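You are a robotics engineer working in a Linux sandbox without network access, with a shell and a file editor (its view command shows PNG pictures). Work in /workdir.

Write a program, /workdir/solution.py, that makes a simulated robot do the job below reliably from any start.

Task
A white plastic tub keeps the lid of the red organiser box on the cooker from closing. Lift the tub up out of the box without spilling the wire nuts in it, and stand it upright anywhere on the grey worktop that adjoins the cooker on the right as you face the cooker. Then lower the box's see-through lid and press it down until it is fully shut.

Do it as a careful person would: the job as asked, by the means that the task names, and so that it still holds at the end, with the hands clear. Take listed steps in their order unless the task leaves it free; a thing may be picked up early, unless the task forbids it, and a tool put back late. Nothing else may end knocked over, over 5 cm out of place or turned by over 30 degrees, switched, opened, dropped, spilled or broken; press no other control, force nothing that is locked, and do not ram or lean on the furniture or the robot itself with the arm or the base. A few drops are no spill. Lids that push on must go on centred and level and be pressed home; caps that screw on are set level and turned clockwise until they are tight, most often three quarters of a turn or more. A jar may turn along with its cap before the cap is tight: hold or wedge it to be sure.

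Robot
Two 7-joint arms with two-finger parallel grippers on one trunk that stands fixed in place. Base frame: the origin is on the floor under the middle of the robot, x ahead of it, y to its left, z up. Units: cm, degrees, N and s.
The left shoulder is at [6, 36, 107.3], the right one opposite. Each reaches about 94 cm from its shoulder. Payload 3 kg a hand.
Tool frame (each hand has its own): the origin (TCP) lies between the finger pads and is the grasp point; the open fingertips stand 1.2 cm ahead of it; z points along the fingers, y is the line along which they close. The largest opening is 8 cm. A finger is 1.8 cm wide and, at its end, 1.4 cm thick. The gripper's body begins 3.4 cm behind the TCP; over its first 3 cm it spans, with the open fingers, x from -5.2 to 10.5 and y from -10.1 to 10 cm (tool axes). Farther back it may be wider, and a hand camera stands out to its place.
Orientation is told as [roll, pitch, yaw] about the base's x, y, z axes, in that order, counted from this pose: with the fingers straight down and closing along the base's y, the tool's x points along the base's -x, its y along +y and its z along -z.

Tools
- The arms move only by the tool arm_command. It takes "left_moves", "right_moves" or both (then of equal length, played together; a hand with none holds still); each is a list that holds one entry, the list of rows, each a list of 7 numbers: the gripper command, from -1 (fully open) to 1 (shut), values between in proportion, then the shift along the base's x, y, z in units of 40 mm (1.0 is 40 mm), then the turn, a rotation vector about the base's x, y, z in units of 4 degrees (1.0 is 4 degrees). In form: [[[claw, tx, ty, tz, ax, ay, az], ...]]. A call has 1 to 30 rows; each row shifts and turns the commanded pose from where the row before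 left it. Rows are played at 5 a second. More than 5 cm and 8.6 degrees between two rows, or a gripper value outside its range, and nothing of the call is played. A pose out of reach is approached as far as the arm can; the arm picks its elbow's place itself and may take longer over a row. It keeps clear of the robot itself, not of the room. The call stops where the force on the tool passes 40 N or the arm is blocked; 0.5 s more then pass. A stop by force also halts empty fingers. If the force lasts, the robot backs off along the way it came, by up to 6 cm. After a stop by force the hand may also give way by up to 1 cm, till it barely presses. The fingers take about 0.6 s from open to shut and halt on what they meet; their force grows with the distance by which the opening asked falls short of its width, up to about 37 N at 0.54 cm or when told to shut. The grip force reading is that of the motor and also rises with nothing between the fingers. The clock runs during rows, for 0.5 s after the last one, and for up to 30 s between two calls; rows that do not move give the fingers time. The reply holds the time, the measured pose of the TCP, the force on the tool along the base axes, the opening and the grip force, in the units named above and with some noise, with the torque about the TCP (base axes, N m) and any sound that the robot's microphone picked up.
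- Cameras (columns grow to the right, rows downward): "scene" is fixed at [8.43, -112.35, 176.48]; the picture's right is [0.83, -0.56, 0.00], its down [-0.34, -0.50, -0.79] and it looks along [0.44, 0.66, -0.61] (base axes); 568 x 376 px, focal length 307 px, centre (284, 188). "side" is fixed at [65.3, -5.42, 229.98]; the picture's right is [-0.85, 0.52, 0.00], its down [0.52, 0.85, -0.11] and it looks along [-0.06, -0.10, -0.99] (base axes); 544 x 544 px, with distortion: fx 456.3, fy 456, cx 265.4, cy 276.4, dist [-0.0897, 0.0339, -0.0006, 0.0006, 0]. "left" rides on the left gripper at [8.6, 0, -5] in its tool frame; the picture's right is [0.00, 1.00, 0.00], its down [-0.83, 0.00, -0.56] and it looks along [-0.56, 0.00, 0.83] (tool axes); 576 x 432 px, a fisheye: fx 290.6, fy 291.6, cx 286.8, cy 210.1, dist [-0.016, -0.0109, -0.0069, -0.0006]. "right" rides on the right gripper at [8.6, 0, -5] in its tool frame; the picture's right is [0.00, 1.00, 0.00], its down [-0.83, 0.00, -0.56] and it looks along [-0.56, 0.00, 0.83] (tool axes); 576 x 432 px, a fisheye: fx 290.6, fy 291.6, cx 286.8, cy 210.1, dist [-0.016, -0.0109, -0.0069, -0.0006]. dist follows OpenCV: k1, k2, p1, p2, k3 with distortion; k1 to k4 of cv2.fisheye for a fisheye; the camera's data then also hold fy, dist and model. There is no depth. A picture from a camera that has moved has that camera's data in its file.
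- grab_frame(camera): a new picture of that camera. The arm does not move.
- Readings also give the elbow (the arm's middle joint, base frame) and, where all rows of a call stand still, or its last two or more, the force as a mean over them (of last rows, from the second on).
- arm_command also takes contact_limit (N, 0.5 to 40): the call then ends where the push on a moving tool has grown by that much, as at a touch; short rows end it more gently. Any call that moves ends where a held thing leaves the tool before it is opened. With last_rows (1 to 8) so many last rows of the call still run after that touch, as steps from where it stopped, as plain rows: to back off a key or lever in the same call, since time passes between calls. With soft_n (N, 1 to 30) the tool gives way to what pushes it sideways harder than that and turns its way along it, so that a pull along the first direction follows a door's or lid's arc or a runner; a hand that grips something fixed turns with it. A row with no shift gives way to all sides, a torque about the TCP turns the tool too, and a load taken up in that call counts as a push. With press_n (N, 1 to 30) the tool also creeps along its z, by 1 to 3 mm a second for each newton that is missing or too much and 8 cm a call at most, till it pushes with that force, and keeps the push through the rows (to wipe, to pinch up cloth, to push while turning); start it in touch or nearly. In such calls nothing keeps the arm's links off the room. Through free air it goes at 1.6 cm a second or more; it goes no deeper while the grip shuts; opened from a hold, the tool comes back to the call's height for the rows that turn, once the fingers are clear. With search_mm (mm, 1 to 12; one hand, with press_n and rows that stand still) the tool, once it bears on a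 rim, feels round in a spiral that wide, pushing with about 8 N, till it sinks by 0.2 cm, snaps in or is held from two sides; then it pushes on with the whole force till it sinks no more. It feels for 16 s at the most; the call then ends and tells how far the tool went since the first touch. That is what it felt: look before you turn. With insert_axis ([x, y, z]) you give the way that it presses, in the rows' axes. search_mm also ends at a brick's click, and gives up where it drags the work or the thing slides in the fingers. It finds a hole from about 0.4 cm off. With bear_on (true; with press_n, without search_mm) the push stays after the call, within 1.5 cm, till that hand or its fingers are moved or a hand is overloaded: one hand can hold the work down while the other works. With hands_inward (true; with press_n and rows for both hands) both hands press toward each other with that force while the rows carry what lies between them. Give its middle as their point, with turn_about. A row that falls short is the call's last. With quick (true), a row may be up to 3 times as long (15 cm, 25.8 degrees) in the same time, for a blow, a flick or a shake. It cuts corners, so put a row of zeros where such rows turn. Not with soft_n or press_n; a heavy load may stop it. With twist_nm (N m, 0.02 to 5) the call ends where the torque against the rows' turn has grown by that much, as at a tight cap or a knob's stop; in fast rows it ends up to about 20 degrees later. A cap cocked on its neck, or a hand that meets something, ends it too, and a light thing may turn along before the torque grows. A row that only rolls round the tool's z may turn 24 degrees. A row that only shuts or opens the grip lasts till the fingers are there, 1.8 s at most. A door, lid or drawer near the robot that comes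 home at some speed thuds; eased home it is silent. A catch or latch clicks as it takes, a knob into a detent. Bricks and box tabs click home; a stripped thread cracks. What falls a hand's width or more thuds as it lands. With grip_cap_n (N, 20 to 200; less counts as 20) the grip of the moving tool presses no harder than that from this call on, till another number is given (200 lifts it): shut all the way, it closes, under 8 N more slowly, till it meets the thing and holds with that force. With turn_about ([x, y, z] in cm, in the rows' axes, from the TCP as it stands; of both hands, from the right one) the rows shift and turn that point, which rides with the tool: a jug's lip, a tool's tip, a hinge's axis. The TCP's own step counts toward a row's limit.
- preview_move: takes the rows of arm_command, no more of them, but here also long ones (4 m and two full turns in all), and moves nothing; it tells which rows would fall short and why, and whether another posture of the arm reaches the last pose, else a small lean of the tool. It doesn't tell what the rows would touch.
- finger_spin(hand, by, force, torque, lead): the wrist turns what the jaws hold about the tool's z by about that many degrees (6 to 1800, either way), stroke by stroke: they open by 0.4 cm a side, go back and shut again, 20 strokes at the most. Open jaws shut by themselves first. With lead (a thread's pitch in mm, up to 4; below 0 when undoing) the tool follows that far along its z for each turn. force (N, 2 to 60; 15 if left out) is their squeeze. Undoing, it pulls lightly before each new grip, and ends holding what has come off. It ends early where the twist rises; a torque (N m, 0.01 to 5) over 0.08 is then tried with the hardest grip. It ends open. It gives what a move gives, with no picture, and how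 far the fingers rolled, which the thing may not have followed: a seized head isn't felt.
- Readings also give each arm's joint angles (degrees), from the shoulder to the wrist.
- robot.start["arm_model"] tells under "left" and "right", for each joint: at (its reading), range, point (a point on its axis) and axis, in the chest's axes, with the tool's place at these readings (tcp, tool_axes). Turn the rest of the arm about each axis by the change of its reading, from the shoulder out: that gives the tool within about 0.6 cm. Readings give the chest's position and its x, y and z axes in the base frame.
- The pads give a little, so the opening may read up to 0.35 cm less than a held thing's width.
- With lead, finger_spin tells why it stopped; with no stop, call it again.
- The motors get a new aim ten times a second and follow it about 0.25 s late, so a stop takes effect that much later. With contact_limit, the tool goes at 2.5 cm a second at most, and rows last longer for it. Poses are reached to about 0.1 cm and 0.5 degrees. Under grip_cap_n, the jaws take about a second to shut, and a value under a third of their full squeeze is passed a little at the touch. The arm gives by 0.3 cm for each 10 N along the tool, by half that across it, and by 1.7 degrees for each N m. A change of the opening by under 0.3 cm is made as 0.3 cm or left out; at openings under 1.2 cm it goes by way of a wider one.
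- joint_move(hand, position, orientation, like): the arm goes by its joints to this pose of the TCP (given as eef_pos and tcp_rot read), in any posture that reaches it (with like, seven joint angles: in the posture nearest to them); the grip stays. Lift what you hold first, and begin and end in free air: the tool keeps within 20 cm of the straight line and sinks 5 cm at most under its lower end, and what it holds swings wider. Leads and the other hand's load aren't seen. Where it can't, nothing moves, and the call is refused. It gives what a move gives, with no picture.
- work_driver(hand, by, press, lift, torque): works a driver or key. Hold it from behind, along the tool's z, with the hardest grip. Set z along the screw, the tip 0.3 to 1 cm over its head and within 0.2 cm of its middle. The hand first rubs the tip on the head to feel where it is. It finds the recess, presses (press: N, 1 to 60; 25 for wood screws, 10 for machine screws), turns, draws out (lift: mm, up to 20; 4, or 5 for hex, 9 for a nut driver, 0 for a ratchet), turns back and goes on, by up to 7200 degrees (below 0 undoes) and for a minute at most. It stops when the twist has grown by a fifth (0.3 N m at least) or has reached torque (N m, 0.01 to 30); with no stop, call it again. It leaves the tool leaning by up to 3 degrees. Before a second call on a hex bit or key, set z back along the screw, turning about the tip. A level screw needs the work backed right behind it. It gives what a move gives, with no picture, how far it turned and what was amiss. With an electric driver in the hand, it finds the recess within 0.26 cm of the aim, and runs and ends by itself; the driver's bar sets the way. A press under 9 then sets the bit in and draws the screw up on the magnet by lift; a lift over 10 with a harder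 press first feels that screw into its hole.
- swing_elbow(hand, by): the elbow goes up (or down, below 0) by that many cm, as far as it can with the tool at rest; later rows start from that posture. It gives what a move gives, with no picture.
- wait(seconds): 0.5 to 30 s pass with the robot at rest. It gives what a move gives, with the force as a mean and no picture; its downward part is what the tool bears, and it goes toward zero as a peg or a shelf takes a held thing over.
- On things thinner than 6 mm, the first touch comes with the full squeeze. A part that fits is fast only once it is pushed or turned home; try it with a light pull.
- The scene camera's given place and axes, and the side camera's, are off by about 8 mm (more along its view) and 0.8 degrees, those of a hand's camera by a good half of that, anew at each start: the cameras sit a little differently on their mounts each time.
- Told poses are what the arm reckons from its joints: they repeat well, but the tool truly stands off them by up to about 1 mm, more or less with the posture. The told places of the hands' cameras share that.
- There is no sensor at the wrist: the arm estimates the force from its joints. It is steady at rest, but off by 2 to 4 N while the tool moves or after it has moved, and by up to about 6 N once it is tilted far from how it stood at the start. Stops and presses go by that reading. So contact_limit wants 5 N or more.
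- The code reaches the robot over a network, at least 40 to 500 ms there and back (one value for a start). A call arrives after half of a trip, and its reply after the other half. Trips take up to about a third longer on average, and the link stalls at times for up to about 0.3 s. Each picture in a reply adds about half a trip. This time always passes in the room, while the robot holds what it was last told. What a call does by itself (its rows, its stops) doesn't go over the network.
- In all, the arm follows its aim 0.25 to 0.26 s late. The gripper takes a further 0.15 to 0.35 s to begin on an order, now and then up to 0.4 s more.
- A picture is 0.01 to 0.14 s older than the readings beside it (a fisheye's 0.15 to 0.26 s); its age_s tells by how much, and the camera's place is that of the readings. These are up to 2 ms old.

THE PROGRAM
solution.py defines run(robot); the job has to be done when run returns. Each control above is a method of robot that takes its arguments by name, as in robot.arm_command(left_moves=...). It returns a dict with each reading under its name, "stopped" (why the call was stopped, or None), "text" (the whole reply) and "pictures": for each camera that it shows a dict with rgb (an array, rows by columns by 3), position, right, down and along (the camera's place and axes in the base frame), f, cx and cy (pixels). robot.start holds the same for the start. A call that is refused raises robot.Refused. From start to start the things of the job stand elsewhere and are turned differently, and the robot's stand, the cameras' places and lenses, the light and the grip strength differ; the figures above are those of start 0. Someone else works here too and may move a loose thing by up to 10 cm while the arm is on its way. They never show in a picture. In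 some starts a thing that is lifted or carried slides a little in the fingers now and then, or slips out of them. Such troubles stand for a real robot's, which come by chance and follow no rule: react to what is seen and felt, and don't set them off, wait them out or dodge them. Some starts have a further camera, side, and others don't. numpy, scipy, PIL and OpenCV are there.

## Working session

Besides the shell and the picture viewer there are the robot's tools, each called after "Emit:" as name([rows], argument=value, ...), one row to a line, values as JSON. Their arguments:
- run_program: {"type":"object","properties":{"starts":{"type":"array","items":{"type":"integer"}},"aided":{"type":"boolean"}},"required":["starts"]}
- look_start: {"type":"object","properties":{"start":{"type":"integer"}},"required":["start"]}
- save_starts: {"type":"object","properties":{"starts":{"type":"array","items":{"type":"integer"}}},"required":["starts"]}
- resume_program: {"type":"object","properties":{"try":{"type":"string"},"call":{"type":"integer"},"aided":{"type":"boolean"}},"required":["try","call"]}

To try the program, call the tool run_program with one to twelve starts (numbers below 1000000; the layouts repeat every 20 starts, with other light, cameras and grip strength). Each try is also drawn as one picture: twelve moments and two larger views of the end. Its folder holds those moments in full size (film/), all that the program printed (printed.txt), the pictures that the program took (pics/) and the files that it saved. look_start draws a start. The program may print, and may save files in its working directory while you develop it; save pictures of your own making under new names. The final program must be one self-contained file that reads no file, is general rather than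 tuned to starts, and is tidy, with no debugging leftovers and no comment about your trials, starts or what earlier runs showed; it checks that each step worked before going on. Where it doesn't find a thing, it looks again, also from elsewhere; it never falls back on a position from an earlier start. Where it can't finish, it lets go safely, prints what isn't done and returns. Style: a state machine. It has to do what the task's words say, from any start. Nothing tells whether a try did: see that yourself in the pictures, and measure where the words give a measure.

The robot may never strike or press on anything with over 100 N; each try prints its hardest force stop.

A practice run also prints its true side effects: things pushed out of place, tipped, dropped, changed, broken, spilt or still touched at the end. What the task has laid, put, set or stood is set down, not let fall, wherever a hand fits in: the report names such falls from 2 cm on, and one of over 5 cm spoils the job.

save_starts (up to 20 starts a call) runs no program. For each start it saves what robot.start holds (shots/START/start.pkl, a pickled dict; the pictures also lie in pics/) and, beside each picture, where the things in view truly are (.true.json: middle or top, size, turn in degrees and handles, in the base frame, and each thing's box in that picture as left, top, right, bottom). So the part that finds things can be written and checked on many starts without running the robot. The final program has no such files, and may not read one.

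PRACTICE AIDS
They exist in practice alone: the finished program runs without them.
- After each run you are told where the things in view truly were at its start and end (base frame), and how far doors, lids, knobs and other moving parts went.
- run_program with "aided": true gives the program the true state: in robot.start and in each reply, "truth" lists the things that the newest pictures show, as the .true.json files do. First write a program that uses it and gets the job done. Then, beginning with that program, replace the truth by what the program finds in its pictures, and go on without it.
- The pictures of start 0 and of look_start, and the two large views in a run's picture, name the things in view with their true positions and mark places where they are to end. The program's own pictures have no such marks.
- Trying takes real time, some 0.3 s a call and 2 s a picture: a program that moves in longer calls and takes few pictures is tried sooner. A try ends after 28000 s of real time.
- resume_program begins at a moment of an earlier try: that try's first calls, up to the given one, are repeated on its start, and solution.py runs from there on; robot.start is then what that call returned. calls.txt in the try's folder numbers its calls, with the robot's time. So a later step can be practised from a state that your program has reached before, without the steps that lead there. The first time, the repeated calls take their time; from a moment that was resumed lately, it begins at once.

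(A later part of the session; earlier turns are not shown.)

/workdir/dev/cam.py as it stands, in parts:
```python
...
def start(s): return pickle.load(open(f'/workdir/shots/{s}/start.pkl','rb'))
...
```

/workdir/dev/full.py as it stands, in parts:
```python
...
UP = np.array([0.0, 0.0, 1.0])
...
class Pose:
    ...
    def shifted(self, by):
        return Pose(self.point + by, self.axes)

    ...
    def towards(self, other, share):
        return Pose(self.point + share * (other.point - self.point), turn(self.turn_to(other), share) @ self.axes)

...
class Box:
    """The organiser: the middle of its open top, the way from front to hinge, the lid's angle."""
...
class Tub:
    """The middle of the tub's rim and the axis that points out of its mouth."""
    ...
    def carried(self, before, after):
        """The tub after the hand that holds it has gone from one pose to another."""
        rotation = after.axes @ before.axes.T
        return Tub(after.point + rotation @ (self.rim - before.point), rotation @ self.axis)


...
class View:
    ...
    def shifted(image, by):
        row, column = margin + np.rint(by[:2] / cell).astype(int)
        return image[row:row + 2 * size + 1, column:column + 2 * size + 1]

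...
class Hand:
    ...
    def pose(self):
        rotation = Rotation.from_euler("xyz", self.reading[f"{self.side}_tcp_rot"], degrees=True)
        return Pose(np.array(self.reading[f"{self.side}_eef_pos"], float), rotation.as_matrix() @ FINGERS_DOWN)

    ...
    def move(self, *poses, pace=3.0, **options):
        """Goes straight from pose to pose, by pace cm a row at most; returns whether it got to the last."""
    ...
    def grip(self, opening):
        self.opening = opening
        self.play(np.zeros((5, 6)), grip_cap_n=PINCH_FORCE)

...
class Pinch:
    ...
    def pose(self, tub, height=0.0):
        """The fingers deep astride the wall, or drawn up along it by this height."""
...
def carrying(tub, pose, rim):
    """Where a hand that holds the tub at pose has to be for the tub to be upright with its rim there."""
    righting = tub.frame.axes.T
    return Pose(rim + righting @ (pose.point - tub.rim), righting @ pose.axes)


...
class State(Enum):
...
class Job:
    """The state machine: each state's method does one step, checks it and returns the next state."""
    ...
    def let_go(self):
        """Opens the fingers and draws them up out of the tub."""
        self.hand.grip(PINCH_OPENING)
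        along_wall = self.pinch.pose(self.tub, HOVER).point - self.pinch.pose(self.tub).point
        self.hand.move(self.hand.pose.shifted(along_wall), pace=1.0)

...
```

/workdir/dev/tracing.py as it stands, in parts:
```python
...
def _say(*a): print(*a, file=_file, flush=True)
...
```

```bash
cd /workdir; ls runs | tail -40; ls runs/026_start300*; cat runs/026_start300*/trace.txt | cut -c1-260
```

```text
023_start107
023_start109
023_start43
024_start102
024_start106
024_start107
024_start109
024_start200
024_start201
024_start203
024_start208
024_start212
024_start213
024_start214
024_start43
025_start300
025_start301
025_start302
025_start303
025_start304
025_start306
025_start307
025_start309
025_start310
025_start312
025_start313
025_start315
026_start102
026_start107
026_start109
026_start201
026_start300
026_start301
026_start304
026_start306
026_start307
026_start313
026_start315
026_start43
027_start300
calls.txt
film
film.png
log.pkl
pics
printed.txt
solution.py
trace.txt
   look 0 left 
== find_box -> FIND_WORKTOP t=0.0 left w=8.0 box ([68.9, 20.16, 96.93], np.float64(0.1), None) tub None
   3.4 l 12  [35.97, 45.01, 135.28] [0.0, 0.0, 0.0] F [1.2, 0.1, -0.6] w 8.0  
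   5.4 r 7  [46.96, -24.84, 126.93] [-0.0, 0.0, 0.0] F [0.6, -0.6, -0.1] w 8.0  
   look 1 right 
== find_worktop -> SURVEY t=5.4 right w=8.0 box ([68.9, 20.16, 96.93], np.float64(0.1), None) tub None
   8.9 r 12  [36.01, -45.02, 135.28] [0.0, -0.0, 0.0] F [-0.3, 2.2, 0.7] w 8.0  
   12.1 l 13  [46.87, 20.08, 126.85] [0.0, -20.0, -0.0] F [0.8, 0.2, -1.9] w 8.0  
   look 2 left 
== survey -> FIND_TUB t=12.1 left w=8.0 box ([68.88, 20.08, 97.25], np.float64(0.2), 70.0) tub None
   look 3 left 
== find_tub -> APPROACH_TUB t=12.1 left w=8.0 box ([68.88, 20.08, 97.25], np.float64(0.2), 70.0) tub ([63.14, 20.07, 100.8], 0.3)
   16.3 l 13  [35.95, 45.03, 135.25] [-0.0, 0.0, 0.0] F [-0.1, 0.9, 0.2] w 8.0  
   22.7 r 25  [50.98, 16.34, 117.29] [6.0, 0.0, -43.0] F [0.5, 0.2, -0.9] w 1.77  
   look 4 right 
   29.5 r 6 10 [59.79, 16.4, 105.85] [6.0, 0.0, -43.0] F [0.1, -1.2, -0.3] w 1.77  
   look 5 right 
== approach_tub -> PINCH_TUB t=29.5 right w=1.77 box ([68.88, 20.08, 97.25], np.float64(0.2), 70.0) tub ([63.0, 19.93, 101.18], 0.6)
   pinch right 227.19114177040214 0 -1 [70.5, -21.8, 92.3]
   34.5 r 20 6 [60.19, 17.0, 98.43] [6.0, 0.0, -43.0] F [1.6, -0.3, 1.7] w 1.77  
   36.7 r 5  [60.2, 16.99, 98.43] [6.0, 0.0, -43.0] F [1.7, -0.4, 1.8] w 0.42  
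== pinch_tub -> CARRY_TUB t=36.7 right w=0.42 box ([68.88, 20.08, 97.25], np.float64(0.2), 70.0) tub ([63.0, 19.93, 101.18], 0.6)
   41.5 r 21  [67.7, -24.74, 98.56] [6.0, 0.0, -43.0] F [1.1, 1.2, -0.8] w 0.4  
== carry_tub -> SET_TUB_DOWN t=41.5 right w=0.4 box ([68.88, 20.08, 97.25], np.float64(0.2), 70.0) tub ([70.48, -21.81, 101.35], 0.1)
   43.4 r 17 6 [67.73, -24.73, 97.6] [6.0, 0.0, -43.0] F [1.3, -1.0, 0.5] w 0.4  ['stopped in row 7 (right hand): the force on the tool changed by as much as was asked; the commanded pose now l']
   44.7 r 13 6 [67.74, -24.73, 97.6] [6.0, 0.0, -43.0] F [1.1, -0.8, 0.3] w 0.4  ['stopped in row 3 (right hand): the force on the tool changed by as much as was asked; the commanded pose now l']
   46.7 r 5  [67.74, -24.73, 97.6] [6.0, 0.0, -43.0] F [1.2, -0.8, 0.0] w 1.79  
   49.1 r 9  [67.1, -25.39, 105.01] [6.0, 0.0, -43.0] F [1.1, -0.3, -3.0] w 1.79  
== set_tub_down -> FIND_TUB t=49.1 right w=1.79 box ([68.88, 20.08, 97.25], np.float64(0.2), 70.0) tub ([70.52, -21.8, 100.39], 0.1)
   look 6 right 
== find_tub -> SURVEY t=49.1 right w=1.79 box ([68.88, 20.08, 97.25], np.float64(0.2), 70.0) tub ([70.43, -21.72, 100.2], 0.6)
   54.2 r 20  [36.0, -45.03, 135.32] [0.0, -0.0, 0.0] F [0.8, -0.1, 1.7] w 1.79  
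   57.4 l 13  [46.89, 19.97, 127.2] [-0.0, -20.0, 0.0] F [-1.2, 1.7, -0.3] w 8.0  
   look 7 left 
== survey -> LOWER_LID t=57.4 left w=8.0 box ([68.85, 20.05, 97.26], np.float64(0.3), 70.5) tub ([70.43, -21.72, 100.2], 0.6)
   61.7 l 12  [73.99, 20.05, 127.42] [0.0, -25.0, -0.0] F [-1.1, 0.8, -1.6] w 0.0  
   64.5 l 11 10 [75.05, 20.03, 123.05] [0.0, -25.0, 0.0] F [-0.9, -1.2, 0.4] w 0.0  
   77.4 l 48 25 [56.26, 20.09, 103.06] [0.0, -3.0, 0.0] F [-1.1, 0.7, 0.1] w 0.0  
   78.7 l 3  [57.05, 20.08, 107.01] [0.0, -3.0, 0.0] F [-0.7, 1.6, -1.6] w 0.0  
== lower_lid -> SURVEY t=78.7 left w=0.0 box ([68.85, 20.05, 97.26], np.float64(0.3), 70.5) tub ([70.43, -21.72, 100.2], 0.6)
   81.3 l 10  [46.78, 19.98, 127.19] [0.0, -20.0, 0.0] F [1.6, -0.3, -0.9] w 0.0  
   look 8 left 
== survey -> PRESS_LID t=81.3 left w=0.0 box ([68.85, 20.05, 97.26], np.float64(0.3), 7.5) tub ([70.43, -21.72, 100.2], 0.6)
   84.5 l 11  [58.15, 20.0, 105.28] [0.0, 0.0, 0.0] F [-0.9, 1.0, -0.9] w 0.0  
   87.1 l 10 22 [58.09, 20.03, 101.89] [-0.0, -0.0, 0.0] F [0.2, 1.0, -0.2] w 0.0  
   92.6 l 31 22 [58.04, 20.0, 99.8] [0.0, 0.0, 0.0] F [0.0, 0.3, -0.6] w 0.0  ['heard: click', 'stopped in row 24 (left hand): the force on the tool changed by as much as was asked; the commanded pose now l']
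   95.2 l 10  [58.23, 20.05, 108.2] [0.0, 0.0, 0.0] F [-2.2, 1.1, -1.6] w 0.0  
== press_lid -> SURVEY t=95.2 left w=0.0 box ([68.85, 20.05, 97.26], np.float64(0.3), 7.5) tub ([70.43, -21.72, 100.2], 0.6)
   97.8 l 10  [46.8, 19.84, 127.26] [-0.0, -20.0, 0.0] F [-0.1, 0.7, -0.6] w 0.0  
   look 9 left 
== survey -> DONE t=97.8 left w=0.0 box ([68.85, 20.05, 97.26], np.float64(0.3), 0.5) tub ([70.43, -21.72, 100.2], 0.6)
   101.4 l 13  [35.96, 45.13, 135.28] [-0.0, -0.0, 0.0] F [-0.4, 1.0, -0.4] w 0.0  
```

```bash
cd /workdir; ls shots | head -50; cat shots/0/pics/*side*.true.json 2>/dev/null | head -150
```

```text
0
1
10
11
12
13
14
15
16
17
18
19
2
3
4
5
6
7
8
9
{"time_s": 0.0, "things": [{"name": "empty mixing cup", "centre": [63.0, 20.0, 97.2], "size": [9.0, 8.8, 8.0], "yaw": 0.0, "tilt": 0, "foot_top_z": [93.2, 101.2], "box": [306, 386, 338, 420]}, {"name": "right worktop", "top": [88.0, -55.0, 92.2], "size": [54.0, 84.0], "yaw": 0.0}, {"name": "screw organiser lid", "centre": [77.2, 20.0, 110.0], "handles": [[73.1, 20.0, 122.7]], "moves": "turns", "axis": [0.0, 1.0, 0.0], "pivot": [81.1, 20.0, 98.2], "now": 72.0, "shut_open": [0.0, 100.0], "box": [233, 375, 336, 508]}]}
```

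```bash
cd /workdir/dev; cat > inj.py <<'EOF'


# ---- practice-only fault injection
_state = {'n': 0}
_carry = Job.carry_tub
def _inj_carry(self):
    if _state['n'] == 0 and MODE in 'ABC':
        _state['n'] += 1
        before = self.hand.pose
        route = [carrying(self.tub, before, rim) for rim in self.pinch.route(self.box, self.tub)]
        if MODE == 'A': poses = [before.shifted(1.5 * UP)]
        if MODE == 'B': poses = [route[0], route[0].towards(route[1], 0.25)]
        if MODE == 'C': poses = route[:-1]
        self.hand.move(*poses, pace=1.5)
        self.hand.grip(1.2)
        self.hand.grip(0.0) if MODE != 'A' else (self.hand.move(self.hand.pose.shifted(4 * UP)), self.hand.grip(0.0))
        self.tub = self.tub.carried(before, self.hand.pose)
        _say('INJECTED drop; holds', self.hand.holds)
        if not self.hand.holds:
            self.let_go()
            return State.FIND_TUB
    return _carry(self)
Job.carry_tub = _inj_carry
_approach = Job.approach_tub
def _inj_approach(self):
    if _state['n'] == 0 and MODE == 'D':
        _state['n'] += 1
        by = np.array([-3.0, 9.0, 0.0])
        self.box = Box(self.box.top + by, self.box.yaw + 8, self.box.lid)
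        self.tub = Tub(self.tub.rim + by, self.tub.axis)
    return _approach(self)
Job.approach_tub = _inj_approach
_lower = Job.lower_lid
def _inj_lower(self):
    if _state['n'] == 1 and MODE == 'D':
        _state['n'] += 1
        self.box = Box(self.box.top + np.array([-3.0, 9.0, 0.0]), self.box.yaw + 8, self.box.lid)
    return _lower(self)
Job.lower_lid = _inj_lower
_run = run
def run(robot):
    global MODE
    y = robot.start['truth'] if 'truth' in robot.start else None
    _run(robot)
EOF
cat > mkinj.sh <<'EOF'
#!/bin/bash
cd /workdir/dev; cat see.py act.py > full.py; (cat full.py tracing.py; echo "MODE = '$1'"; cat inj.py) > ../solution.py
EOF
chmod +x mkinj.sh; ./mkinj.sh A; python -m py_compile ../solution.py; rm -rf ../__pycache__
```

```text
(no output)
```

Emit:
run_program(starts=[0], aided=true)

```text
start 0: the program ran to its end; ended at 129 s after 51 calls; force stops 0; side effects: none; picture: runs/028_start0/film.png
truly, at the start (base frame, cm): empty mixing cup middle [63.0, 20.0, 97.2], turned 0.0 degrees; right worktop top [88.0, -55.0, 92.2], turned 0.0 degrees; screw organiser lid middle [77.2, 20.0, 110.0], turned to 72.0 degrees (shut 0.0, open 100.0)
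truly, at the end (base frame, cm): empty mixing cup middle [70.5, -22.1, 96.2], turned 8.0 degrees; right worktop top [88.0, -55.0, 92.2], turned 0.0 degrees; screw organiser lid middle [68.7, 20.0, 98.2], turned to -0.0 degrees (shut 0.0, open 100.0)
truly, parts that move: screw organiser lid turns from 0 (shut) to 100 (open) degrees: 72 at the start, -0 to 72 on the way, -0 at the end; range front right knob turns from 180 (shut) to 0 (open) degrees: 180 at the start, 180 to 180 on the way, 180 at the end; near base cabinet drawer slides from 0 (shut) to 360 (open) mm: 0 at the start, 0 to 0 on the way, 0 at the end; range oven dial turns from 0 (shut) to 260 (open) degrees: 0 at the start, 0 to 0 on the way, 0 at the end
Done: the tub stands on the worktop and the lid is shut.
```

```bash
cd /workdir; sed -n 14,60p runs/028_start0/trace.txt | cut -c1-330; cd dev; ./mkinj.sh C
```

```text
   23.4 r 25  [50.74, 16.12, 117.19] [6.0, 0.0, -43.0] F [-1.2, -1.1, 0.8] w 1.81  cup [63.0, 20.0, 97.2] 0 lid 72.0 box [68.7, 20.0, 95.2] n[1.2, -1.2, -2.4]/0 n[1.2, 1.2, -2.4]/0 
   look 4 right  cup [63.0, 20.0, 97.2] 0 lid 72.0 box [68.7, 20.0, 95.2] n[1.2, -1.2, -2.4]/0 n[1.2, 1.2, -2.4]/0
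   30.2 r 6 10 [59.56, 16.42, 105.92] [6.0, 1.0, -42.0] F [-1.4, -0.2, 0.7] w 1.81  cup [63.0, 20.0, 97.2] 0 lid 72.0 box [68.7, 20.0, 95.2] n[1.2, -1.2, -2.4]/0 n[1.2, 1.2, -2.4]/0 
   look 5 right  cup [63.0, 20.0, 97.2] 0 lid 72.0 box [68.7, 20.0, 95.2] n[1.2, -1.2, -2.4]/0 n[1.2, 1.2, -2.4]/0
== approach_tub -> PINCH_TUB t=30.2 right w=1.81 box ([68.81, 19.83, 97.15], np.float64(0.2), 70.0) tub ([63.0, 20.02, 101.2], 0.8)
   pinch right 227.22390462971669 0 -1 [70.4, -22.1, 92.4]
   35.1 r 20 6 [60.19, 16.96, 98.51] [6.0, 1.0, -43.0] F [-0.6, -1.1, 0.3] w 1.81  cup [63.0, 20.0, 97.2] 0 lid 72.0 box [68.7, 20.0, 95.2] n[1.2, -1.2, -2.4]/0 n[1.2, 1.2, -2.4]/0 
   37.4 r 5  [60.16, 16.93, 98.53] [6.0, 1.0, -43.0] F [1.4, -0.3, 0.7] w 0.44  cup [62.9, 19.9, 97.2] 0 lid 72.0 box [68.7, 20.0, 95.2] n[1.2, -1.2, -2.4]/0 n[1.1, 1.2, -2.4]/0 
== pinch_tub -> CARRY_TUB t=37.4 right w=0.44 box ([68.81, 19.83, 97.15], np.float64(0.2), 70.0) tub ([63.0, 20.02, 101.2], 0.8)
   38.6 r 3  [60.13, 16.91, 99.99] [6.0, 1.0, -43.0] F [0.5, 0.0, -2.4] w 0.41  cup [62.9, 19.8, 98.7] 3 lid 72.0 box [68.7, 20.0, 95.2] n[1.3, -1.2, -2.3]/3 n[1.2, 1.2, -2.4]/3 
   40.4 r 5  [60.14, 16.91, 99.99] [6.0, 1.0, -43.0] F [0.5, 0.0, -1.9] w 1.22  cup [63.2, 19.5, 97.2] 0 lid 72.0 box [68.7, 20.0, 95.2] n[1.4, -1.2, -2.4]/0 n[0.9, 1.3, -2.4]/0 
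   41.6 r 3  [60.15, 17.01, 104.0] [6.0, 1.0, -43.0] F [0.0, -0.2, -0.5] w 1.22  cup [63.2, 19.6, 97.2] 0 lid 72.0 box [68.7, 20.0, 95.2] n[1.4, -1.3, -2.4]/0 n[1.0, 1.3, -2.4]/0 
   44.0 r 5  [60.16, 17.0, 104.0] [6.0, 1.0, -43.0] F [0.2, -0.2, -0.6] w 0.04  cup [63.2, 19.6, 97.2] 0 lid 72.0 box [68.7, 20.0, 95.2] n[1.4, -1.3, -2.4]/0 n[1.0, 1.3, -2.4]/0 
INJECTED drop; holds False
   45.9 r 5  [60.16, 17.0, 104.0] [6.0, 1.0, -43.0] F [0.1, -0.2, -0.7] w 1.81  cup [63.2, 19.6, 97.2] 0 lid 72.0 box [68.7, 20.0, 95.2] n[1.4, -1.3, -2.4]/0 n[1.0, 1.3, -2.4]/0 
   48.3 r 9  [59.65, 16.34, 111.52] [6.0, 1.0, -43.0] F [0.8, -1.4, -0.4] w 1.81  cup [63.2, 19.6, 97.2] 0 lid 72.0 box [68.7, 20.0, 95.2] n[1.4, -1.3, -2.4]/0 n[1.0, 1.3, -2.4]/0 
   look 6 right  cup [63.2, 19.6, 97.2] 0 lid 72.0 box [68.7, 20.0, 95.2] n[-1.0, -1.5, -2.4]/0 n[-1.3, 1.1, -2.4]/0 n[1.4, -1.3, -2.4]/0 n[1.0, 1.3, -2.4]/0
== find_tub -> APPROACH_TUB t=48.3 right w=1.81 box ([68.81, 19.83, 97.15], np.float64(0.2), 70.0) tub ([63.17, 19.57, 101.18], 0.8)
   50.9 r 7  [50.83, 15.86, 117.12] [6.0, 1.0, -42.0] F [-0.7, 0.9, -0.8] w 1.81  cup [63.2, 19.6, 97.2] 0 lid 72.0 box [68.7, 20.0, 95.2] n[-1.0, -1.5, -2.4]/0 n[-1.3, 1.1, -2.4]/0 n[1.4, -1.3, -2.4]/0 n[1.0, 1.3, -2.4]/0 
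   look 7 right  cup [63.2, 19.6, 97.2] 0 lid 72.0 box [68.7, 20.0, 95.2] n[1.4, -1.3, -2.4]/0 n[1.0, 1.3, -2.4]/0
   57.7 r 6 10 [59.83, 15.96, 105.87] [6.0, 1.0, -43.0] F [-1.0, -0.6, 0.3] w 1.81  cup [63.2, 19.6, 97.2] 0 lid 72.0 box [68.7, 20.0, 95.2] n[1.4, -1.3, -2.4]/0 n[1.0, 1.3, -2.4]/0 
   look 8 right  cup [63.2, 19.6, 97.2] 0 lid 72.0 box [68.7, 20.0, 95.2] n[1.4, -1.3, -2.4]/0 n[1.0, 1.3, -2.4]/0
== approach_tub -> PINCH_TUB t=57.7 right w=1.81 box ([68.81, 19.83, 97.15], np.float64(0.2), 70.0) tub ([63.22, 19.56, 101.16], 0.7)
   pinch right 227.22390462971669 0 -1 [70.4, -22.1, 92.4]
   62.6 r 20 6 [60.38, 16.57, 98.53] [6.0, 1.0, -43.0] F [1.0, -0.1, -0.3] w 1.81  cup [63.2, 19.6, 97.2] 0 lid 72.0 box [68.7, 20.0, 95.2] n[1.4, -1.3, -2.4]/0 n[1.0, 1.3, -2.4]/0 
   65.0 r 5  [60.38, 16.56, 98.53] [6.0, 1.0, -43.0] F [-0.3, -0.3, 0.9] w 0.33  cup [63.1, 19.6, 97.3] 0 lid 72.0 box [68.7, 20.0, 95.2] n[1.6, -1.1, -2.4]/0 n[1.2, 1.5, -2.4]/0 
== pinch_tub -> CARRY_TUB t=65.0 right w=0.33 box ([68.81, 19.83, 97.15], np.float64(0.2), 70.0) tub ([63.22, 19.56, 101.16], 0.7)
   70.2 r 21  [67.64, -25.07, 98.69] [6.0, -0.0, -43.0] F [-0.9, 0.6, -0.2] w 0.26  cup [70.4, -22.1, 97.5] 2 lid 72.0 n[1.7, -1.1, -2.4]/2 n[1.2, 1.5, -2.4]/2 
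== carry_tub -> SET_TUB_DOWN t=70.2 right w=0.26 box ([68.81, 19.83, 97.15], np.float64(0.2), 70.0) tub ([70.43, -22.03, 101.34], 0.4)
   72.6 r 18 6 [67.67, -25.06, 97.5] [6.0, -0.0, -43.0] F [0.0, -1.3, 1.5] w 0.26  cup [70.4, -22.1, 96.3] 2 lid 72.0 n[1.7, -1.1, -2.3]/2 n[1.2, 1.6, -2.4]/2 ['stopped in row 9 (right hand): the force on the tool changed by as much as was asked; the commanded pose now l']
   73.9 r 12 6 [67.67, -25.06, 97.48] [6.0, -0.0, -43.0] F [0.6, -1.4, 0.6] w 0.26  cup [70.4, -22.1, 96.3] 1 lid 72.0 n[1.7, -1.1, -2.4]/1 n[1.2, 1.6, -2.4]/1 ['stopped in row 4 (right hand): the force on the tool changed by as much as was asked; the commanded pose now l']
   75.9 r 5  [67.67, -25.05, 97.49] [6.0, -0.0, -43.0] F [0.4, -1.4, 0.3] w 1.78  cup [70.5, -22.1, 96.2] 0 lid 72.0 n[1.6, -1.1, -2.4]/0 n[1.2, 1.6, -2.4]/0 
   78.3 r 9  [67.06, -25.7, 104.93] [6.0, -0.0, -43.0] F [-0.5, 0.2, -0.7] w 1.78  cup [70.5, -22.1, 96.2] 0 lid 72.0 n[1.6, -1.1, -2.4]/0 n[1.2, 1.6, -2.4]/0 
== set_tub_down -> FIND_TUB t=78.3 right w=1.78 box ([68.81, 19.83, 97.15], np.float64(0.2), 70.0) tub ([70.47, -22.03, 100.13], 0.2)
   look 9 right  cup [70.5, -22.1, 96.2] 0 lid 72.0 n[-0.9, -1.5, -2.4]/0 n[1.6, -1.1, -2.4]/0 n[1.2, 1.6, -2.4]/0
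== find_tub -> SURVEY t=78.3 right w=1.78 box ([68.81, 19.83, 97.15], np.float64(0.2), 70.0) tub ([70.45, -22.09, 100.21], 0.6)
   83.3 r 20  [35.99, -45.03, 135.36] [-0.0, 0.0, 0.0] F [-1.4, -1.7, -0.9] w 1.78  cup [70.5, -22.1, 96.2] 0 lid 72.0 
   86.5 l 13  [46.88, 19.69, 127.12] [0.0, -20.0, 0.0] F [-0.4, 0.3, 0.2] w 7.99  cup [70.5, -22.1, 96.2] 0 lid 72.0 box [68.7, 20.0, 95.2] 
   look 10 left  cup [70.5, -22.1, 96.2] 0 lid 72.0 box [68.7, 20.0, 95.2]
== survey -> LOWER_LID t=86.5 left w=7.99 box ([68.81, 19.81, 97.23], np.float64(0.3), 70.0) tub ([70.45, -22.09, 100.21], 0.6)
   90.8 l 12  [73.62, 19.82, 127.27] [-0.0, -25.0, 0.0] F [0.1, -0.5, -0.7] w 0.0  cup [70.5, -22.1, 96.2] 0 lid 72.0 box [68.7, 20.0, 95.2] 
   93.3 l 10 10 [74.78, 19.83, 122.93] [0.0, -24.0, 0.0] F [0.0, 0.2, -0.4] w 0.0  cup [70.5, -22.1, 96.2] 0 lid 72.0 box [68.7, 20.0, 95.2] 
   106.0 l 48 25 [56.26, 19.87, 102.99] [0.0, -3.0, 0.0] F [0.0, -0.9, -0.7] w 0.0  cup [70.5, -22.1, 96.2] 0 lid 7.1 box [68.7, 20.0, 95.2] 
   107.2 l 3  [56.95, 19.81, 106.92] [0.0, -3.0, 0.0] F [0.5, -0.5, -1.3] w 0.0  cup [70.5, -22.1, 96.2] 0 lid 7.1 box [68.7, 20.0, 95.2] 
== lower_lid -> SURVEY t=107.2 left w=0.0 box ([68.81, 19.81, 97.23], np.float64(0.3), 70.0) tub ([70.45, -22.09, 100.21], 0.6)
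   109.8 l 10  [46.92, 19.69, 127.26] [0.0, -20.0, 0.0] F [-0.3, -0.5, -0.2] w 0.0  cup [70.5, -22.1, 96.2] 0 lid 7.1 box [68.7, 20.0, 95.2] 
   look 11 left  cup [70.5, -22.1, 96.2] 0 lid 7.1 box [68.7, 20.0, 95.2]
```

Emit:
run_program(starts=[0], aided=true)

```text
start 0: the program ran to its end; ended at 109 s after 41 calls; force stops 0; side effects: wire nut tipped; wire nut tipped; wire nut tipped; wire nut was pushed out of place; wire nut was pushed out of place; wire nut was pushed out of place; picture: runs/029_start0/film.png
truly, at the start (base frame, cm): empty mixing cup middle [63.0, 20.0, 97.2], turned 0.0 degrees; right worktop top [88.0, -55.0, 92.2], turned 0.0 degrees; screw organiser lid middle [77.2, 20.0, 110.0], turned to 72.0 degrees (shut 0.0, open 100.0)
truly, at the end (base frame, cm): empty mixing cup middle [69.2, -22.1, 96.2], turned 21.0 degrees; right worktop top [88.0, -55.0, 92.2], turned 0.0 degrees; screw organiser lid middle [68.7, 20.0, 98.2], turned to -0.0 degrees (shut 0.0, open 100.0)
truly, parts that move: screw organiser lid turns from 0 (shut) to 100 (open) degrees: 72 at the start, -0 to 72 on the way, -0 at the end; range front right knob turns from 180 (shut) to 0 (open) degrees: 180 at the start, 180 to 180 on the way, 180 at the end; range oven dial turns from 0 (shut) to 260 (open) degrees: 0 at the start, 0 to 0 on the way, 0 at the end; near base cabinet drawer slides from 0 (shut) to 360 (open) mm: 0 at the start, 0 to 0 on the way, 0 at the end
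Done: the tub stands on the worktop and the lid is shut.
```

```bash
cd /workdir/dev; ./mkinj.sh D; tail -5 ../solution.py; ls ../runs | tail -3
```

```text
_run = run
def run(robot):
    global MODE
    y = robot.start['truth'] if 'truth' in robot.start else None
    _run(robot)
027_start300
028_start0
029_start0
```

Emit:
run_program(starts=[0,5], aided=true)

```text
start 0: the program ran to its end; ended at 131 s after 50 calls; force stops 0; side effects: wire nut tipped; wire nut tipped; wire nut tipped; wire nut was pushed out of place; wire nut was pushed out of place; wire nut was pushed out of place; picture: runs/030_start0/film.png
truly, at the start (base frame, cm): empty mixing cup middle [63.0, 20.0, 97.2], turned 0.0 degrees; right worktop top [88.0, -55.0, 92.2], turned 0.0 degrees; screw organiser lid middle [77.2, 20.0, 110.0], turned to 72.0 degrees (shut 0.0, open 100.0)
truly, at the end (base frame, cm): empty mixing cup middle [69.9, -22.0, 96.2], turned 4.0 degrees; right worktop top [88.0, -55.0, 92.2], turned 0.0 degrees; screw organiser lid middle [68.7, 20.0, 98.2], turned to -0.0 degrees (shut 0.0, open 100.0)
truly, parts that move: screw organiser lid turns from 0 (shut) to 100 (open) degrees: 72 at the start, -0 to 72 on the way, -0 at the end; range front right knob turns from 180 (shut) to 0 (open) degrees: 180 at the start, 180 to 180 on the way, 180 at the end; range back right knob turns from 180 (shut) to 0 (open) degrees: 180 at the start, 180 to 180 on the way, 180 at the end; near base cabinet drawer slides from 0 (shut) to 360 (open) mm: 0 at the start, 0 to 0 on the way, 0 at the end; range oven dial turns from 0 (shut) to 260 (open) degrees: 0 at the start, 0 to 0 on the way, 0 at the end
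Done: the tub stands on the worktop and the lid is shut.

start 5: the program ran to its end; ended at 145 s after 50 calls; force stops 0; side effects: none; picture: runs/030_start5/film.png
truly, at the start (base frame, cm): empty mixing cup middle [63.0, 20.0, 97.2], turned 0.0 degrees; right worktop top [88.0, -55.0, 92.2], turned 0.0 degrees; screw organiser lid middle [77.2, 20.0, 110.0], turned to 72.0 degrees (shut 0.0, open 100.0)
truly, at the end (base frame, cm): empty mixing cup middle [69.9, -22.3, 96.2], turned 9.0 degrees; right worktop top [88.0, -55.0, 92.2], turned 0.0 degrees; screw organiser lid middle [68.7, 20.0, 98.2], turned to -0.0 degrees (shut 0.0, open 100.0)
truly, parts that move: screw organiser lid turns from 0 (shut) to 100 (open) degrees: 72 at the start, -0 to 72 on the way, -0 at the end; range back right knob turns from 180 (shut) to 0 (open) degrees: 180 at the start, 180 to 180 on the way, 180 at the end; range front right knob turns from 180 (shut) to 0 (open) degrees: 180 at the start, 180 to 180 on the way, 180 at the end; near base cabinet drawer slides from 0 (shut) to 360 (open) mm: 0 at the start, 0 to 0 on the way, 0 at the end; range oven dial turns from 0 (shut) to 260 (open) degrees: 0 at the start, 0 to 0 on the way, 0 at the end
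Done: the tub stands on the worktop and the lid is shut.
```

```bash
cd /workdir; cut -c1-300 runs/030_start0/trace.txt | sed -n 12,90p
```

```text
== find_tub -> APPROACH_TUB t=12.6 left w=7.99 box ([68.77, 19.83, 97.25], np.float64(0.3), 70.0) tub ([63.07, 19.87, 100.73], 0.7)
   17.1 l 12  [47.31, 30.69, 117.24] [-6.0, 0.0, 51.0] F [-0.5, -0.7, -0.2] w 1.81  cup [63.0, 20.0, 97.2] 0 lid 72.0 box [68.7, 20.0, 95.2] n[1.2, 1.2, -2.4]/0 n[1.2, -1.2, -2.4]/0 
   look 4 left  cup [63.0, 20.0, 97.2] 0 lid 72.0 box [68.7, 20.0, 95.2] n[1.2, 1.2, -2.4]/0 n[1.2, -1.2, -2.4]/0
== approach_tub -> SURVEY t=17.1 left w=1.81 box ([65.77, 28.83, 97.25], np.float64(8.3), 70.0) tub ([63.08, 19.95, 101.02], 0.3)
   pinch left 141.2981899278169 0 1 [68.5, -20.1, 92.4]
   20.1 l 11  [44.02, 25.63, 127.3] [-0.0, -20.0, 8.0] F [0.5, 0.3, -1.8] w 1.81  cup [63.0, 20.0, 97.2] 0 lid 72.0 box [68.7, 20.0, 95.2] n[1.2, 1.2, -2.4]/0 n[1.2, -1.2, -2.4]/0 
   look 5 left  cup [63.0, 20.0, 97.2] 0 lid 72.0 box [68.7, 20.0, 95.2]
== survey -> FIND_TUB t=20.1 left w=1.81 box ([68.86, 19.87, 97.19], np.float64(0.4), 70.5) tub ([63.08, 19.95, 101.02], 0.3)
   look 6 left  cup [63.0, 20.0, 97.2] 0 lid 72.0 box [68.7, 20.0, 95.2]
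== find_tub -> APPROACH_TUB t=20.1 left w=1.81 box ([68.86, 19.87, 97.19], np.float64(0.4), 70.5) tub ([63.24, 19.87, 100.67], 0.2)
   23.8 l 11  [35.97, 45.06, 135.25] [0.0, -0.0, 0.0] F [-0.6, -0.5, -1.5] w 1.81  cup [63.0, 20.0, 97.2] 0 lid 72.0 
   29.9 r 25  [50.92, 16.27, 117.19] [6.0, 0.0, -42.0] F [-0.8, -0.2, 0.7] w 1.78  cup [63.0, 20.0, 97.2] 0 lid 72.0 box [68.7, 20.0, 95.2] 
   look 7 right  cup [63.0, 20.0, 97.2] 0 lid 72.0 box [68.7, 20.0, 95.2] n[1.2, -1.2, -2.4]/0 n[1.2, 1.2, -2.4]/0
   36.7 r 6 10 [59.68, 16.33, 105.92] [6.0, 1.0, -42.0] F [-1.7, 0.9, 0.0] w 1.78  cup [63.0, 20.0, 97.2] 0 lid 72.0 box [68.7, 20.0, 95.2] n[1.2, -1.2, -2.4]/0 n[1.2, 1.2, -2.4]/0 
   look 8 right  cup [63.0, 20.0, 97.2] 0 lid 72.0 box [68.7, 20.0, 95.2] n[1.2, -1.2, -2.4]/0 n[1.2, 1.2, -2.4]/0
== approach_tub -> PINCH_TUB t=36.7 right w=1.78 box ([68.86, 19.87, 97.19], np.float64(0.4), 70.5) tub ([62.89, 20.01, 101.27], 0.9)
   pinch right 227.3853444234675 0 -1 [70.0, -22.1, 92.4]
   41.5 r 20 6 [60.08, 17.12, 98.59] [6.0, 1.0, -42.0] F [-0.4, -0.4, 0.8] w 1.78  cup [63.0, 20.0, 97.2] 0 lid 72.0 box [68.7, 20.0, 95.2] n[1.2, -1.2, -2.4]/0 n[1.2, 1.2, -2.4]/0 
   43.9 r 5  [60.08, 17.11, 98.6] [6.0, 1.0, -42.0] F [-0.8, -0.3, 0.7] w 0.41  cup [62.8, 20.1, 97.3] 1 lid 72.0 box [68.8, 20.0, 95.2] n[1.3, -1.3, -2.4]/1 n[1.3, 1.1, -2.4]/1 
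== pinch_tub -> CARRY_TUB t=43.9 right w=0.41 box ([68.86, 19.87, 97.19], np.float64(0.4), 70.5) tub ([62.89, 20.01, 101.27], 0.9)
   48.7 r 21  [67.2, -25.07, 98.63] [6.0, 0.0, -43.0] F [-1.2, 1.3, -1.1] w 0.41  cup [69.9, -22.1, 97.2] 1 lid 72.0 n[1.4, -1.1, -3.0]/98 n[1.9, 0.9, -3.0]/98 
== carry_tub -> SET_TUB_DOWN t=48.7 right w=0.41 box ([68.86, 19.87, 97.19], np.float64(0.4), 70.5) tub ([69.99, -22.18, 101.33], 0.3)
   50.8 r 18 6 [67.2, -25.04, 97.71] [6.0, -0.0, -43.0] F [-0.8, -0.4, 0.7] w 0.41  cup [69.9, -22.0, 96.3] 1 lid 72.0 n[1.4, -1.2, -3.1]/98 n[1.9, 0.8, -3.0]/98 ['stopped in row 8 (right hand): the force on the tool changed by as much as was asked; the commanded pose now l']
   52.1 r 13 6 [67.2, -25.03, 97.7] [6.0, -0.0, -43.0] F [-1.4, 0.5, -0.3] w 0.41  cup [69.9, -22.0, 96.3] 1 lid 72.0 n[1.4, -1.2, -3.1]/98 n[1.8, 0.8, -3.0]/98 ['stopped in row 3 (right hand): the force on the tool changed by as much as was asked; the commanded pose now l']
   53.9 r 5  [67.2, -25.03, 97.71] [6.0, -0.0, -43.0] F [-1.6, 0.6, -0.6] w 1.78  cup [69.9, -22.0, 96.2] 0 lid 72.0 n[1.3, -1.2, -3.0]/97 n[1.8, 0.8, -3.0]/97 
   56.3 r 9  [66.59, -25.64, 105.1] [6.0, -0.0, -43.0] F [-2.6, -1.9, -0.2] w 1.78  cup [69.9, -22.0, 96.2] 0 lid 72.0 n[1.3, -1.2, -3.0]/97 n[1.8, 0.8, -3.0]/97 
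== set_tub_down -> FIND_TUB t=56.3 right w=1.78 box ([68.86, 19.87, 97.19], np.float64(0.4), 70.5) tub ([69.98, -22.14, 100.4], 0.3)
   look 9 right  cup [69.9, -22.0, 96.2] 0 lid 72.0 n[1.3, -1.2, -3.0]/97 n[1.8, 0.8, -3.0]/97
== find_tub -> SURVEY t=56.3 right w=1.78 box ([68.86, 19.87, 97.19], np.float64(0.4), 70.5) tub ([69.86, -21.98, 100.22], 0.8)
   61.3 r 20  [36.04, -45.01, 135.39] [0.0, 0.0, 0.0] F [-1.1, 0.3, -0.9] w 1.78  cup [69.9, -22.0, 96.2] 0 lid 72.0 
   64.4 l 13  [46.86, 19.69, 127.13] [0.0, -20.0, 0.0] F [0.6, -0.6, -0.7] w 1.81  cup [69.9, -22.0, 96.2] 0 lid 72.0 box [68.8, 20.0, 95.2] 
   look 10 left  cup [69.9, -22.0, 96.2] 0 lid 72.0 box [68.8, 20.0, 95.2]
== survey -> LOWER_LID t=64.4 left w=1.81 box ([68.85, 19.86, 97.17], np.float64(0.3), 71.0) tub ([69.86, -21.98, 100.22], 0.8)
   68.4 l 13  [71.22, 29.65, 127.35] [0.0, -25.0, 9.0] F [-0.4, 0.4, -0.7] w 0.0  cup [69.9, -22.0, 96.2] 0 lid 72.0 box [68.8, 20.0, 95.2] 
   70.9 l 10 10 [72.2, 29.78, 122.98] [0.0, -25.0, 8.0] F [-0.3, 0.1, 0.1] w 0.0  cup [69.9, -22.0, 96.2] 0 lid 72.0 box [68.8, 20.0, 95.2] 
   84.0 l 48 25 [53.4, 27.09, 103.03] [-0.0, -3.0, 8.0] F [-1.0, -0.1, -0.9] w 0.0  cup [69.9, -22.0, 96.2] 0 lid 72.0 box [68.8, 20.0, 95.2] 
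   85.2 l 3  [54.12, 27.16, 106.96] [-0.0, -3.0, 8.0] F [0.0, 0.5, -1.6] w 0.0  cup [69.9, -22.0, 96.2] 0 lid 72.0 box [68.8, 20.0, 95.2] 
== lower_lid -> SURVEY t=85.2 left w=0.0 box ([65.85, 28.86, 97.17], np.float64(8.3), 71.0) tub ([69.86, -21.98, 100.22], 0.8)
   87.8 l 10  [44.07, 25.75, 127.14] [0.0, -20.0, 8.0] F [-0.4, -0.2, -1.5] w 0.0  cup [69.9, -22.0, 96.2] 0 lid 72.0 box [68.8, 20.0, 95.2] 
   look 11 left  cup [69.9, -22.0, 96.2] 0 lid 72.0 box [68.8, 20.0, 95.2]
== survey -> LOWER_LID t=87.8 left w=0.0 box ([68.86, 19.87, 97.19], np.float64(0.3), 71.0) tub ([69.86, -21.98, 100.22], 0.8)
   91.6 l 14  [74.25, 19.86, 127.41] [0.0, -25.0, 1.0] F [-0.3, 0.8, -0.3] w 0.0  cup [69.9, -22.0, 96.2] 0 lid 72.0 box [68.8, 20.0, 95.2] 
   94.4 l 11 10 [75.23, 19.91, 122.98] [0.0, -25.0, 0.0] F [0.1, -0.2, -1.1] w 0.0  cup [69.9, -22.0, 96.2] 0 lid 72.0 box [68.8, 20.0, 95.2] 
   107.4 l 48 25 [56.32, 19.97, 103.1] [0.0, -2.0, 0.0] F [1.3, -0.4, -0.3] w 0.0  cup [69.9, -22.0, 96.2] 0 lid 7.4 box [68.7, 20.0, 95.2] 
   108.6 l 3  [57.11, 19.99, 106.99] [0.0, -2.0, 0.0] F [-0.5, -0.7, -1.3] w 0.0  cup [69.9, -22.0, 96.2] 0 lid 7.4 box [68.7, 20.0, 95.2] 
== lower_lid -> SURVEY t=108.6 left w=0.0 box ([68.86, 19.87, 97.19], np.float64(0.3), 71.0) tub ([69.86, -21.98, 100.22], 0.8)
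   111.2 l 10  [46.92, 19.75, 127.22] [0.0, -20.0, 0.0] F [0.5, 0.9, 0.0] w 0.0  cup [69.9, -22.0, 96.2] 0 lid 7.4 box [68.7, 20.0, 95.2] 
   look 12 left  cup [69.9, -22.0, 96.2] 0 lid 7.4 box [68.7, 20.0, 95.2]
== survey -> PRESS_LID t=111.2 left w=0.0 box ([68.86, 19.87, 97.19], np.float64(0.3), 7.5) tub ([69.86, -21.98, 100.22], 0.8)
   114.3 l 11  [58.11, 19.82, 105.21] [0.0, -0.0, 0.0] F [-0.7, 0.9, -1.8] w 0.0  cup [69.9, -22.0, 96.2] 0 lid 7.4 box [68.7, 20.0, 95.2] 
   116.9 l 10 22 [58.11, 19.75, 101.71] [-0.0, 0.0, 1.0] F [-0.3, -0.7, -1.0] w 0.0  cup [69.9, -22.0, 96.2] 0 lid 4.5 box [68.7, 20.0, 95.2] 
   122.0 l 30 22 [58.08, 19.8, 99.8] [0.0, 0.0, 0.0] F [0.6, 1.0, 2.2] w 0.0  cup [69.9, -22.0, 96.2] 0 lid -0.0 box [68.8, 20.0, 95.2] ['heard: click', 'stopped in row 23 (left hand): the force on the tool changed by as much as was asked; the commanded pose now l']
   124.6 l 10  [58.09, 19.72, 108.23] [0.0, 0.0, 0.0] F [0.4, -0.6, -0.9] w 0.0  cup [69.9, -22.0, 96.2] 0 lid -0.0 box [68.8, 20.0, 95.2] 
== press_lid -> SURVEY t=124.6 left w=0.0 box ([68.86, 19.87, 97.19], np.float64(0.3), 7.5) tub ([69.86, -21.98, 100.22], 0.8)
   127.2 l 10  [46.82, 19.87, 127.17] [0.0, -20.0, 0.0] F [0.8, -0.7, -0.2] w 0.0  cup [69.9, -22.0, 96.2] 0 lid -0.0 box [68.8, 20.0, 95.2] 
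   look 13 left  cup [69.9, -22.0, 96.2] 0 lid -0.0 box [68.8, 20.0, 95.2]
== survey -> DONE t=127.2 left w=0.0 box ([68.86, 19.87, 97.19], np.float64(0.3), 0.5) tub ([69.86, -21.98, 100.22], 0.8)
   130.7 l 13  [36.03, 44.96, 135.32] [0.0, -0.0, -0.0] F [0.8, -0.5, -1.8] w 0.0  cup [69.9, -22.0, 96.2] 0 lid -0.0 
```

```bash
cd /workdir/dev; cat exp.py; echo ------; cat exp_a.py; echo -----; cat slide.py nuts.sh; ls ../runs | sed 's/_start/ /' | awk '{a[$1]=a[$1]" "$2} END{for(k in a) print k":"a[k]}' | sort; pip list 2>/dev/null | head -40
```

```text
# ---- experiment: one pinch variant, ordinary carry across the box and back
def run(robot):
    off, depth, opening, cap, pretilt = VARIANT
    global PINCH_FORCE
    PINCH_DEPTHS[0] = depth; PINCH_FORCE = cap
    job = Job(robot)
    out = open('exp.txt', 'w')
    def things(hand):
        T = hand.reading['truth']; c = [t for t in T if 'cup' in t['name']][0]; p = np.array(c['centre'])
        nuts = [(np.array(t['centre']) - p, t['tilt']) for t in T if 'nut' in t['name'] and np.linalg.norm((np.array(t['centre']) - p)[:2]) < 4.5 and abs(t['centre'][2] - p[2]) < 4]
        return p, c['tilt'], nuts
    c = np.array([t for t in robot.start['truth'] if 'cup' in t['name']][0]['centre'])
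    side = 'right' if c[1] < 22 else 'left'
    azimuth, flip = (180 + off, -1) if side == 'right' else (180 - off, 1)
    job.box = Box(c + [5.85, 0, 0.1], 0.0, 72.0); tub = Tub(c + 4 * UP, UP)
    hand = job.hands[side == 'right']; job.use(hand); hand.opening = opening
    pinch = Pinch(hand, azimuth, 0, flip, None)
    job.travel(hand, pinch.pose(tub, HOVER + 6)); robot.grab_frame(camera=side)
    hand.move(pinch.pose(tub, HOVER)); hand.move(pinch.pose(tub), pace=0.4, contact_limit=6)
    print(VARIANT, side, 'off %.2f' % hand.pose.distance(pinch.pose(tub)), file=out)
    hand.grip(0.0); grasp = hand.pose; last = None
    def note(tag):
        nonlocal last
        p, tilt, nuts = things(hand); rel = p - hand.pose.point
        state = np.concatenate([rel, [tilt / 10, hand.width * 3], *[n for n, _ in nuts]])
        if last is None or len(state) != len(last) or np.abs(state - last).max() > 0.125:
            print(tag, hand.reading['time'], 'w', hand.width, 'rel', *rel.round(2), 't', tilt, '|', *[f'{n[0]:.1f},{n[1]:.1f}' + ('X' if t > 45 else '') for n, t in nuts], file=out, flush=True)
            last = state
        return any(t > 45 for _, t in nuts)
    note('shut')
    print('shut', hand.width, hand.reading[side + '_grip_force'], file=out)
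    for o in (0.35, 0.42, 0.47, 0.52, 0.57, 0.65):
        hand.grip(1.3); hand.grip(o); hand.play(np.zeros((3, 6)))
        print('via wide', o, hand.width, hand.reading[side + '_grip_force'], file=out); note('n')
    for o in (0.35, 0.42, 0.47, 0.52, 0.57):
        hand.grip(1.3); hand.grip(0.0); hand.grip(o); hand.play(np.zeros((3, 6)))
        print('from shut', o, hand.width, hand.reading[side + '_grip_force'], file=out, flush=True)
    hand.grip(1.8); hand.move(hand.pose.shifted([0, 0, 10]), hand.pose.shifted([-20, 0, 25]), hand.rest)
------


# ---- experiment: one pinch variant, ordinary carry across the box and back
def run(robot):
    off, depth, opening, cap, pretilt = VARIANT
    global PINCH_FORCE
    PINCH_DEPTHS[0] = depth; PINCH_FORCE = cap
    job = Job(robot)
    out = open('exp.txt', 'w')
    def things(hand):
        T = hand.reading['truth']; c = [t for t in T if 'cup' in t['name']][0]; p = np.array(c['centre'])
        nuts = [(np.array(t['centre']) - p, t['tilt']) for t in T if 'nut' in t['name'] and np.linalg.norm((np.array(t['centre']) - p)[:2]) < 4.5 and abs(t['centre'][2] - p[2]) < 4]
        return p, c['tilt'], nuts
    c = np.array([t for t in robot.start['truth'] if 'cup' in t['name']][0]['centre'])
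    side = 'right' if c[1] < 22 else 'left'
    azimuth, flip = (180 + off, -1) if side == 'right' else (180 - off, 1)
    job.box = Box(c + [5.85, 0, 0.1], 0.0, 72.0); tub = Tub(c + 4 * UP, UP)
    hand = job.hands[side == 'right']; job.use(hand); hand.opening = opening
    pinch = Pinch(hand, azimuth, 0, flip, None)
    job.travel(hand, pinch.pose(tub, HOVER + 6)); robot.grab_frame(camera=side)
    hand.move(pinch.pose(tub, HOVER)); hand.move(pinch.pose(tub), pace=0.4, contact_limit=6)
    print(VARIANT, side, 'off %.2f' % hand.pose.distance(pinch.pose(tub)), file=out)
    hand.grip(0.0); grasp = hand.pose; last = None
    def note(tag):
        nonlocal last
        p, tilt, nuts = things(hand); rel = p - hand.pose.point
        state = np.concatenate([rel, [tilt / 10, hand.width * 3], *[n for n, _ in nuts]])
        if last is None or len(state) != len(last) or np.abs(state - last).max() > 0.125:
            print(tag, hand.reading['time'], 'w', hand.width, 'rel', *rel.round(2), 't', tilt, '|', *[f'{n[0]:.1f},{n[1]:.1f}' + ('X' if t > 45 else '') for n, t in nuts], file=out, flush=True)
            last = state
        return any(t > 45 for _, t in nuts)
    note('shut')
    if pretilt:
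        edge = tub.foot + 3.5 * heading(azimuth); R = turn(np.cross(UP, heading(azimuth)), pretilt)
        grasp = Pose(edge + R @ (grasp.point - edge), R @ grasp.axes)
        hand.move(grasp.shifted(0.1 * UP), pace=0.4); note('tilt')
    hand.move(grasp.shifted(7 * UP), pace=1.0)
    for k, y in enumerate([0, -8, -16, -24, -32]):
        if k: hand.move(grasp.shifted([0, y, 7]), pace=1.0)
        if not hand.holds or note(f'{k}'): break
    last = None; note('end')
    hand.move(hand.pose.shifted([-22, 0, 25]), Pose(hand.rest.point, hand.pose.axes))
-----
import re,sys,glob,os
for d in sorted(sum([glob.glob(f'/workdir/runs/{p}_start*') for p in sys.argv[1:]],[])):
    L=open(d+'/trace.txt').read().split('\n')
    z=lambda l: float(re.search(r'\[[-\d.]+, [-\d.]+, ([-\d.]+)\]',l).group(1))
    try:
        i=[k for k,l in enumerate(L) if l.startswith('== pinch_tub')][0]; j=[k for k,l in enumerate(L) if l.startswith('== set_tub_down')][0]
    except IndexError: print(d,'incomplete'); continue
    p=[l for l in L if l.startswith('   pinch')][0]
    ws=[re.search(r' w ([\d.]+)',l).group(1) for l in L[i-1:j-2] if ' w ' in l]
    print(os.path.basename(d),p[9:30],'slide %.2f'%(z(L[j-2])-z(L[i-1])+1.0),ws)
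#!/bin/bash
for d in /workdir/runs/$1_start*; do echo $d; sed -n '/== approach_tub/,/== set_tub_down/p' $d/trace.txt | grep -v '^==' | sed -E 's/ lid [0-9.]+//; s/ box \[[^]]*\]//; s/\[.stopped.*/STOP/; s/ \[[-0-9., ]*\] F \[[^]]*\]//' | awk 'NR!=2 && NR!=9' | cut -c1-200; done
002: 0
003: 0
004: 20 22 24 25 28 31 32 35
005: 40 43 49 52
006: 101 102 103 104 106 107 109 110 113 117
007: 102 109
008: 102 106 109
009: 102 106 107 43
010: 102
011: 102
012: 102 107
013: 102
014: 102
015: 102
016: 102
017: 102
018: 102
019: 102 106 107 109 110 43
020: 107 109 43
021: 102 106 107 109 43
022: 102 109 43
023: 102 106 107 109 43
024: 102 106 107 109 200 201 203 208 212 213 214 43
025: 300 301 302 303 304 306 307 309 310 312 313 315
026: 102 107 109 201 300 301 304 306 307 313 315 43
027: 300
028: 0
029: 0
030: 0 5
```

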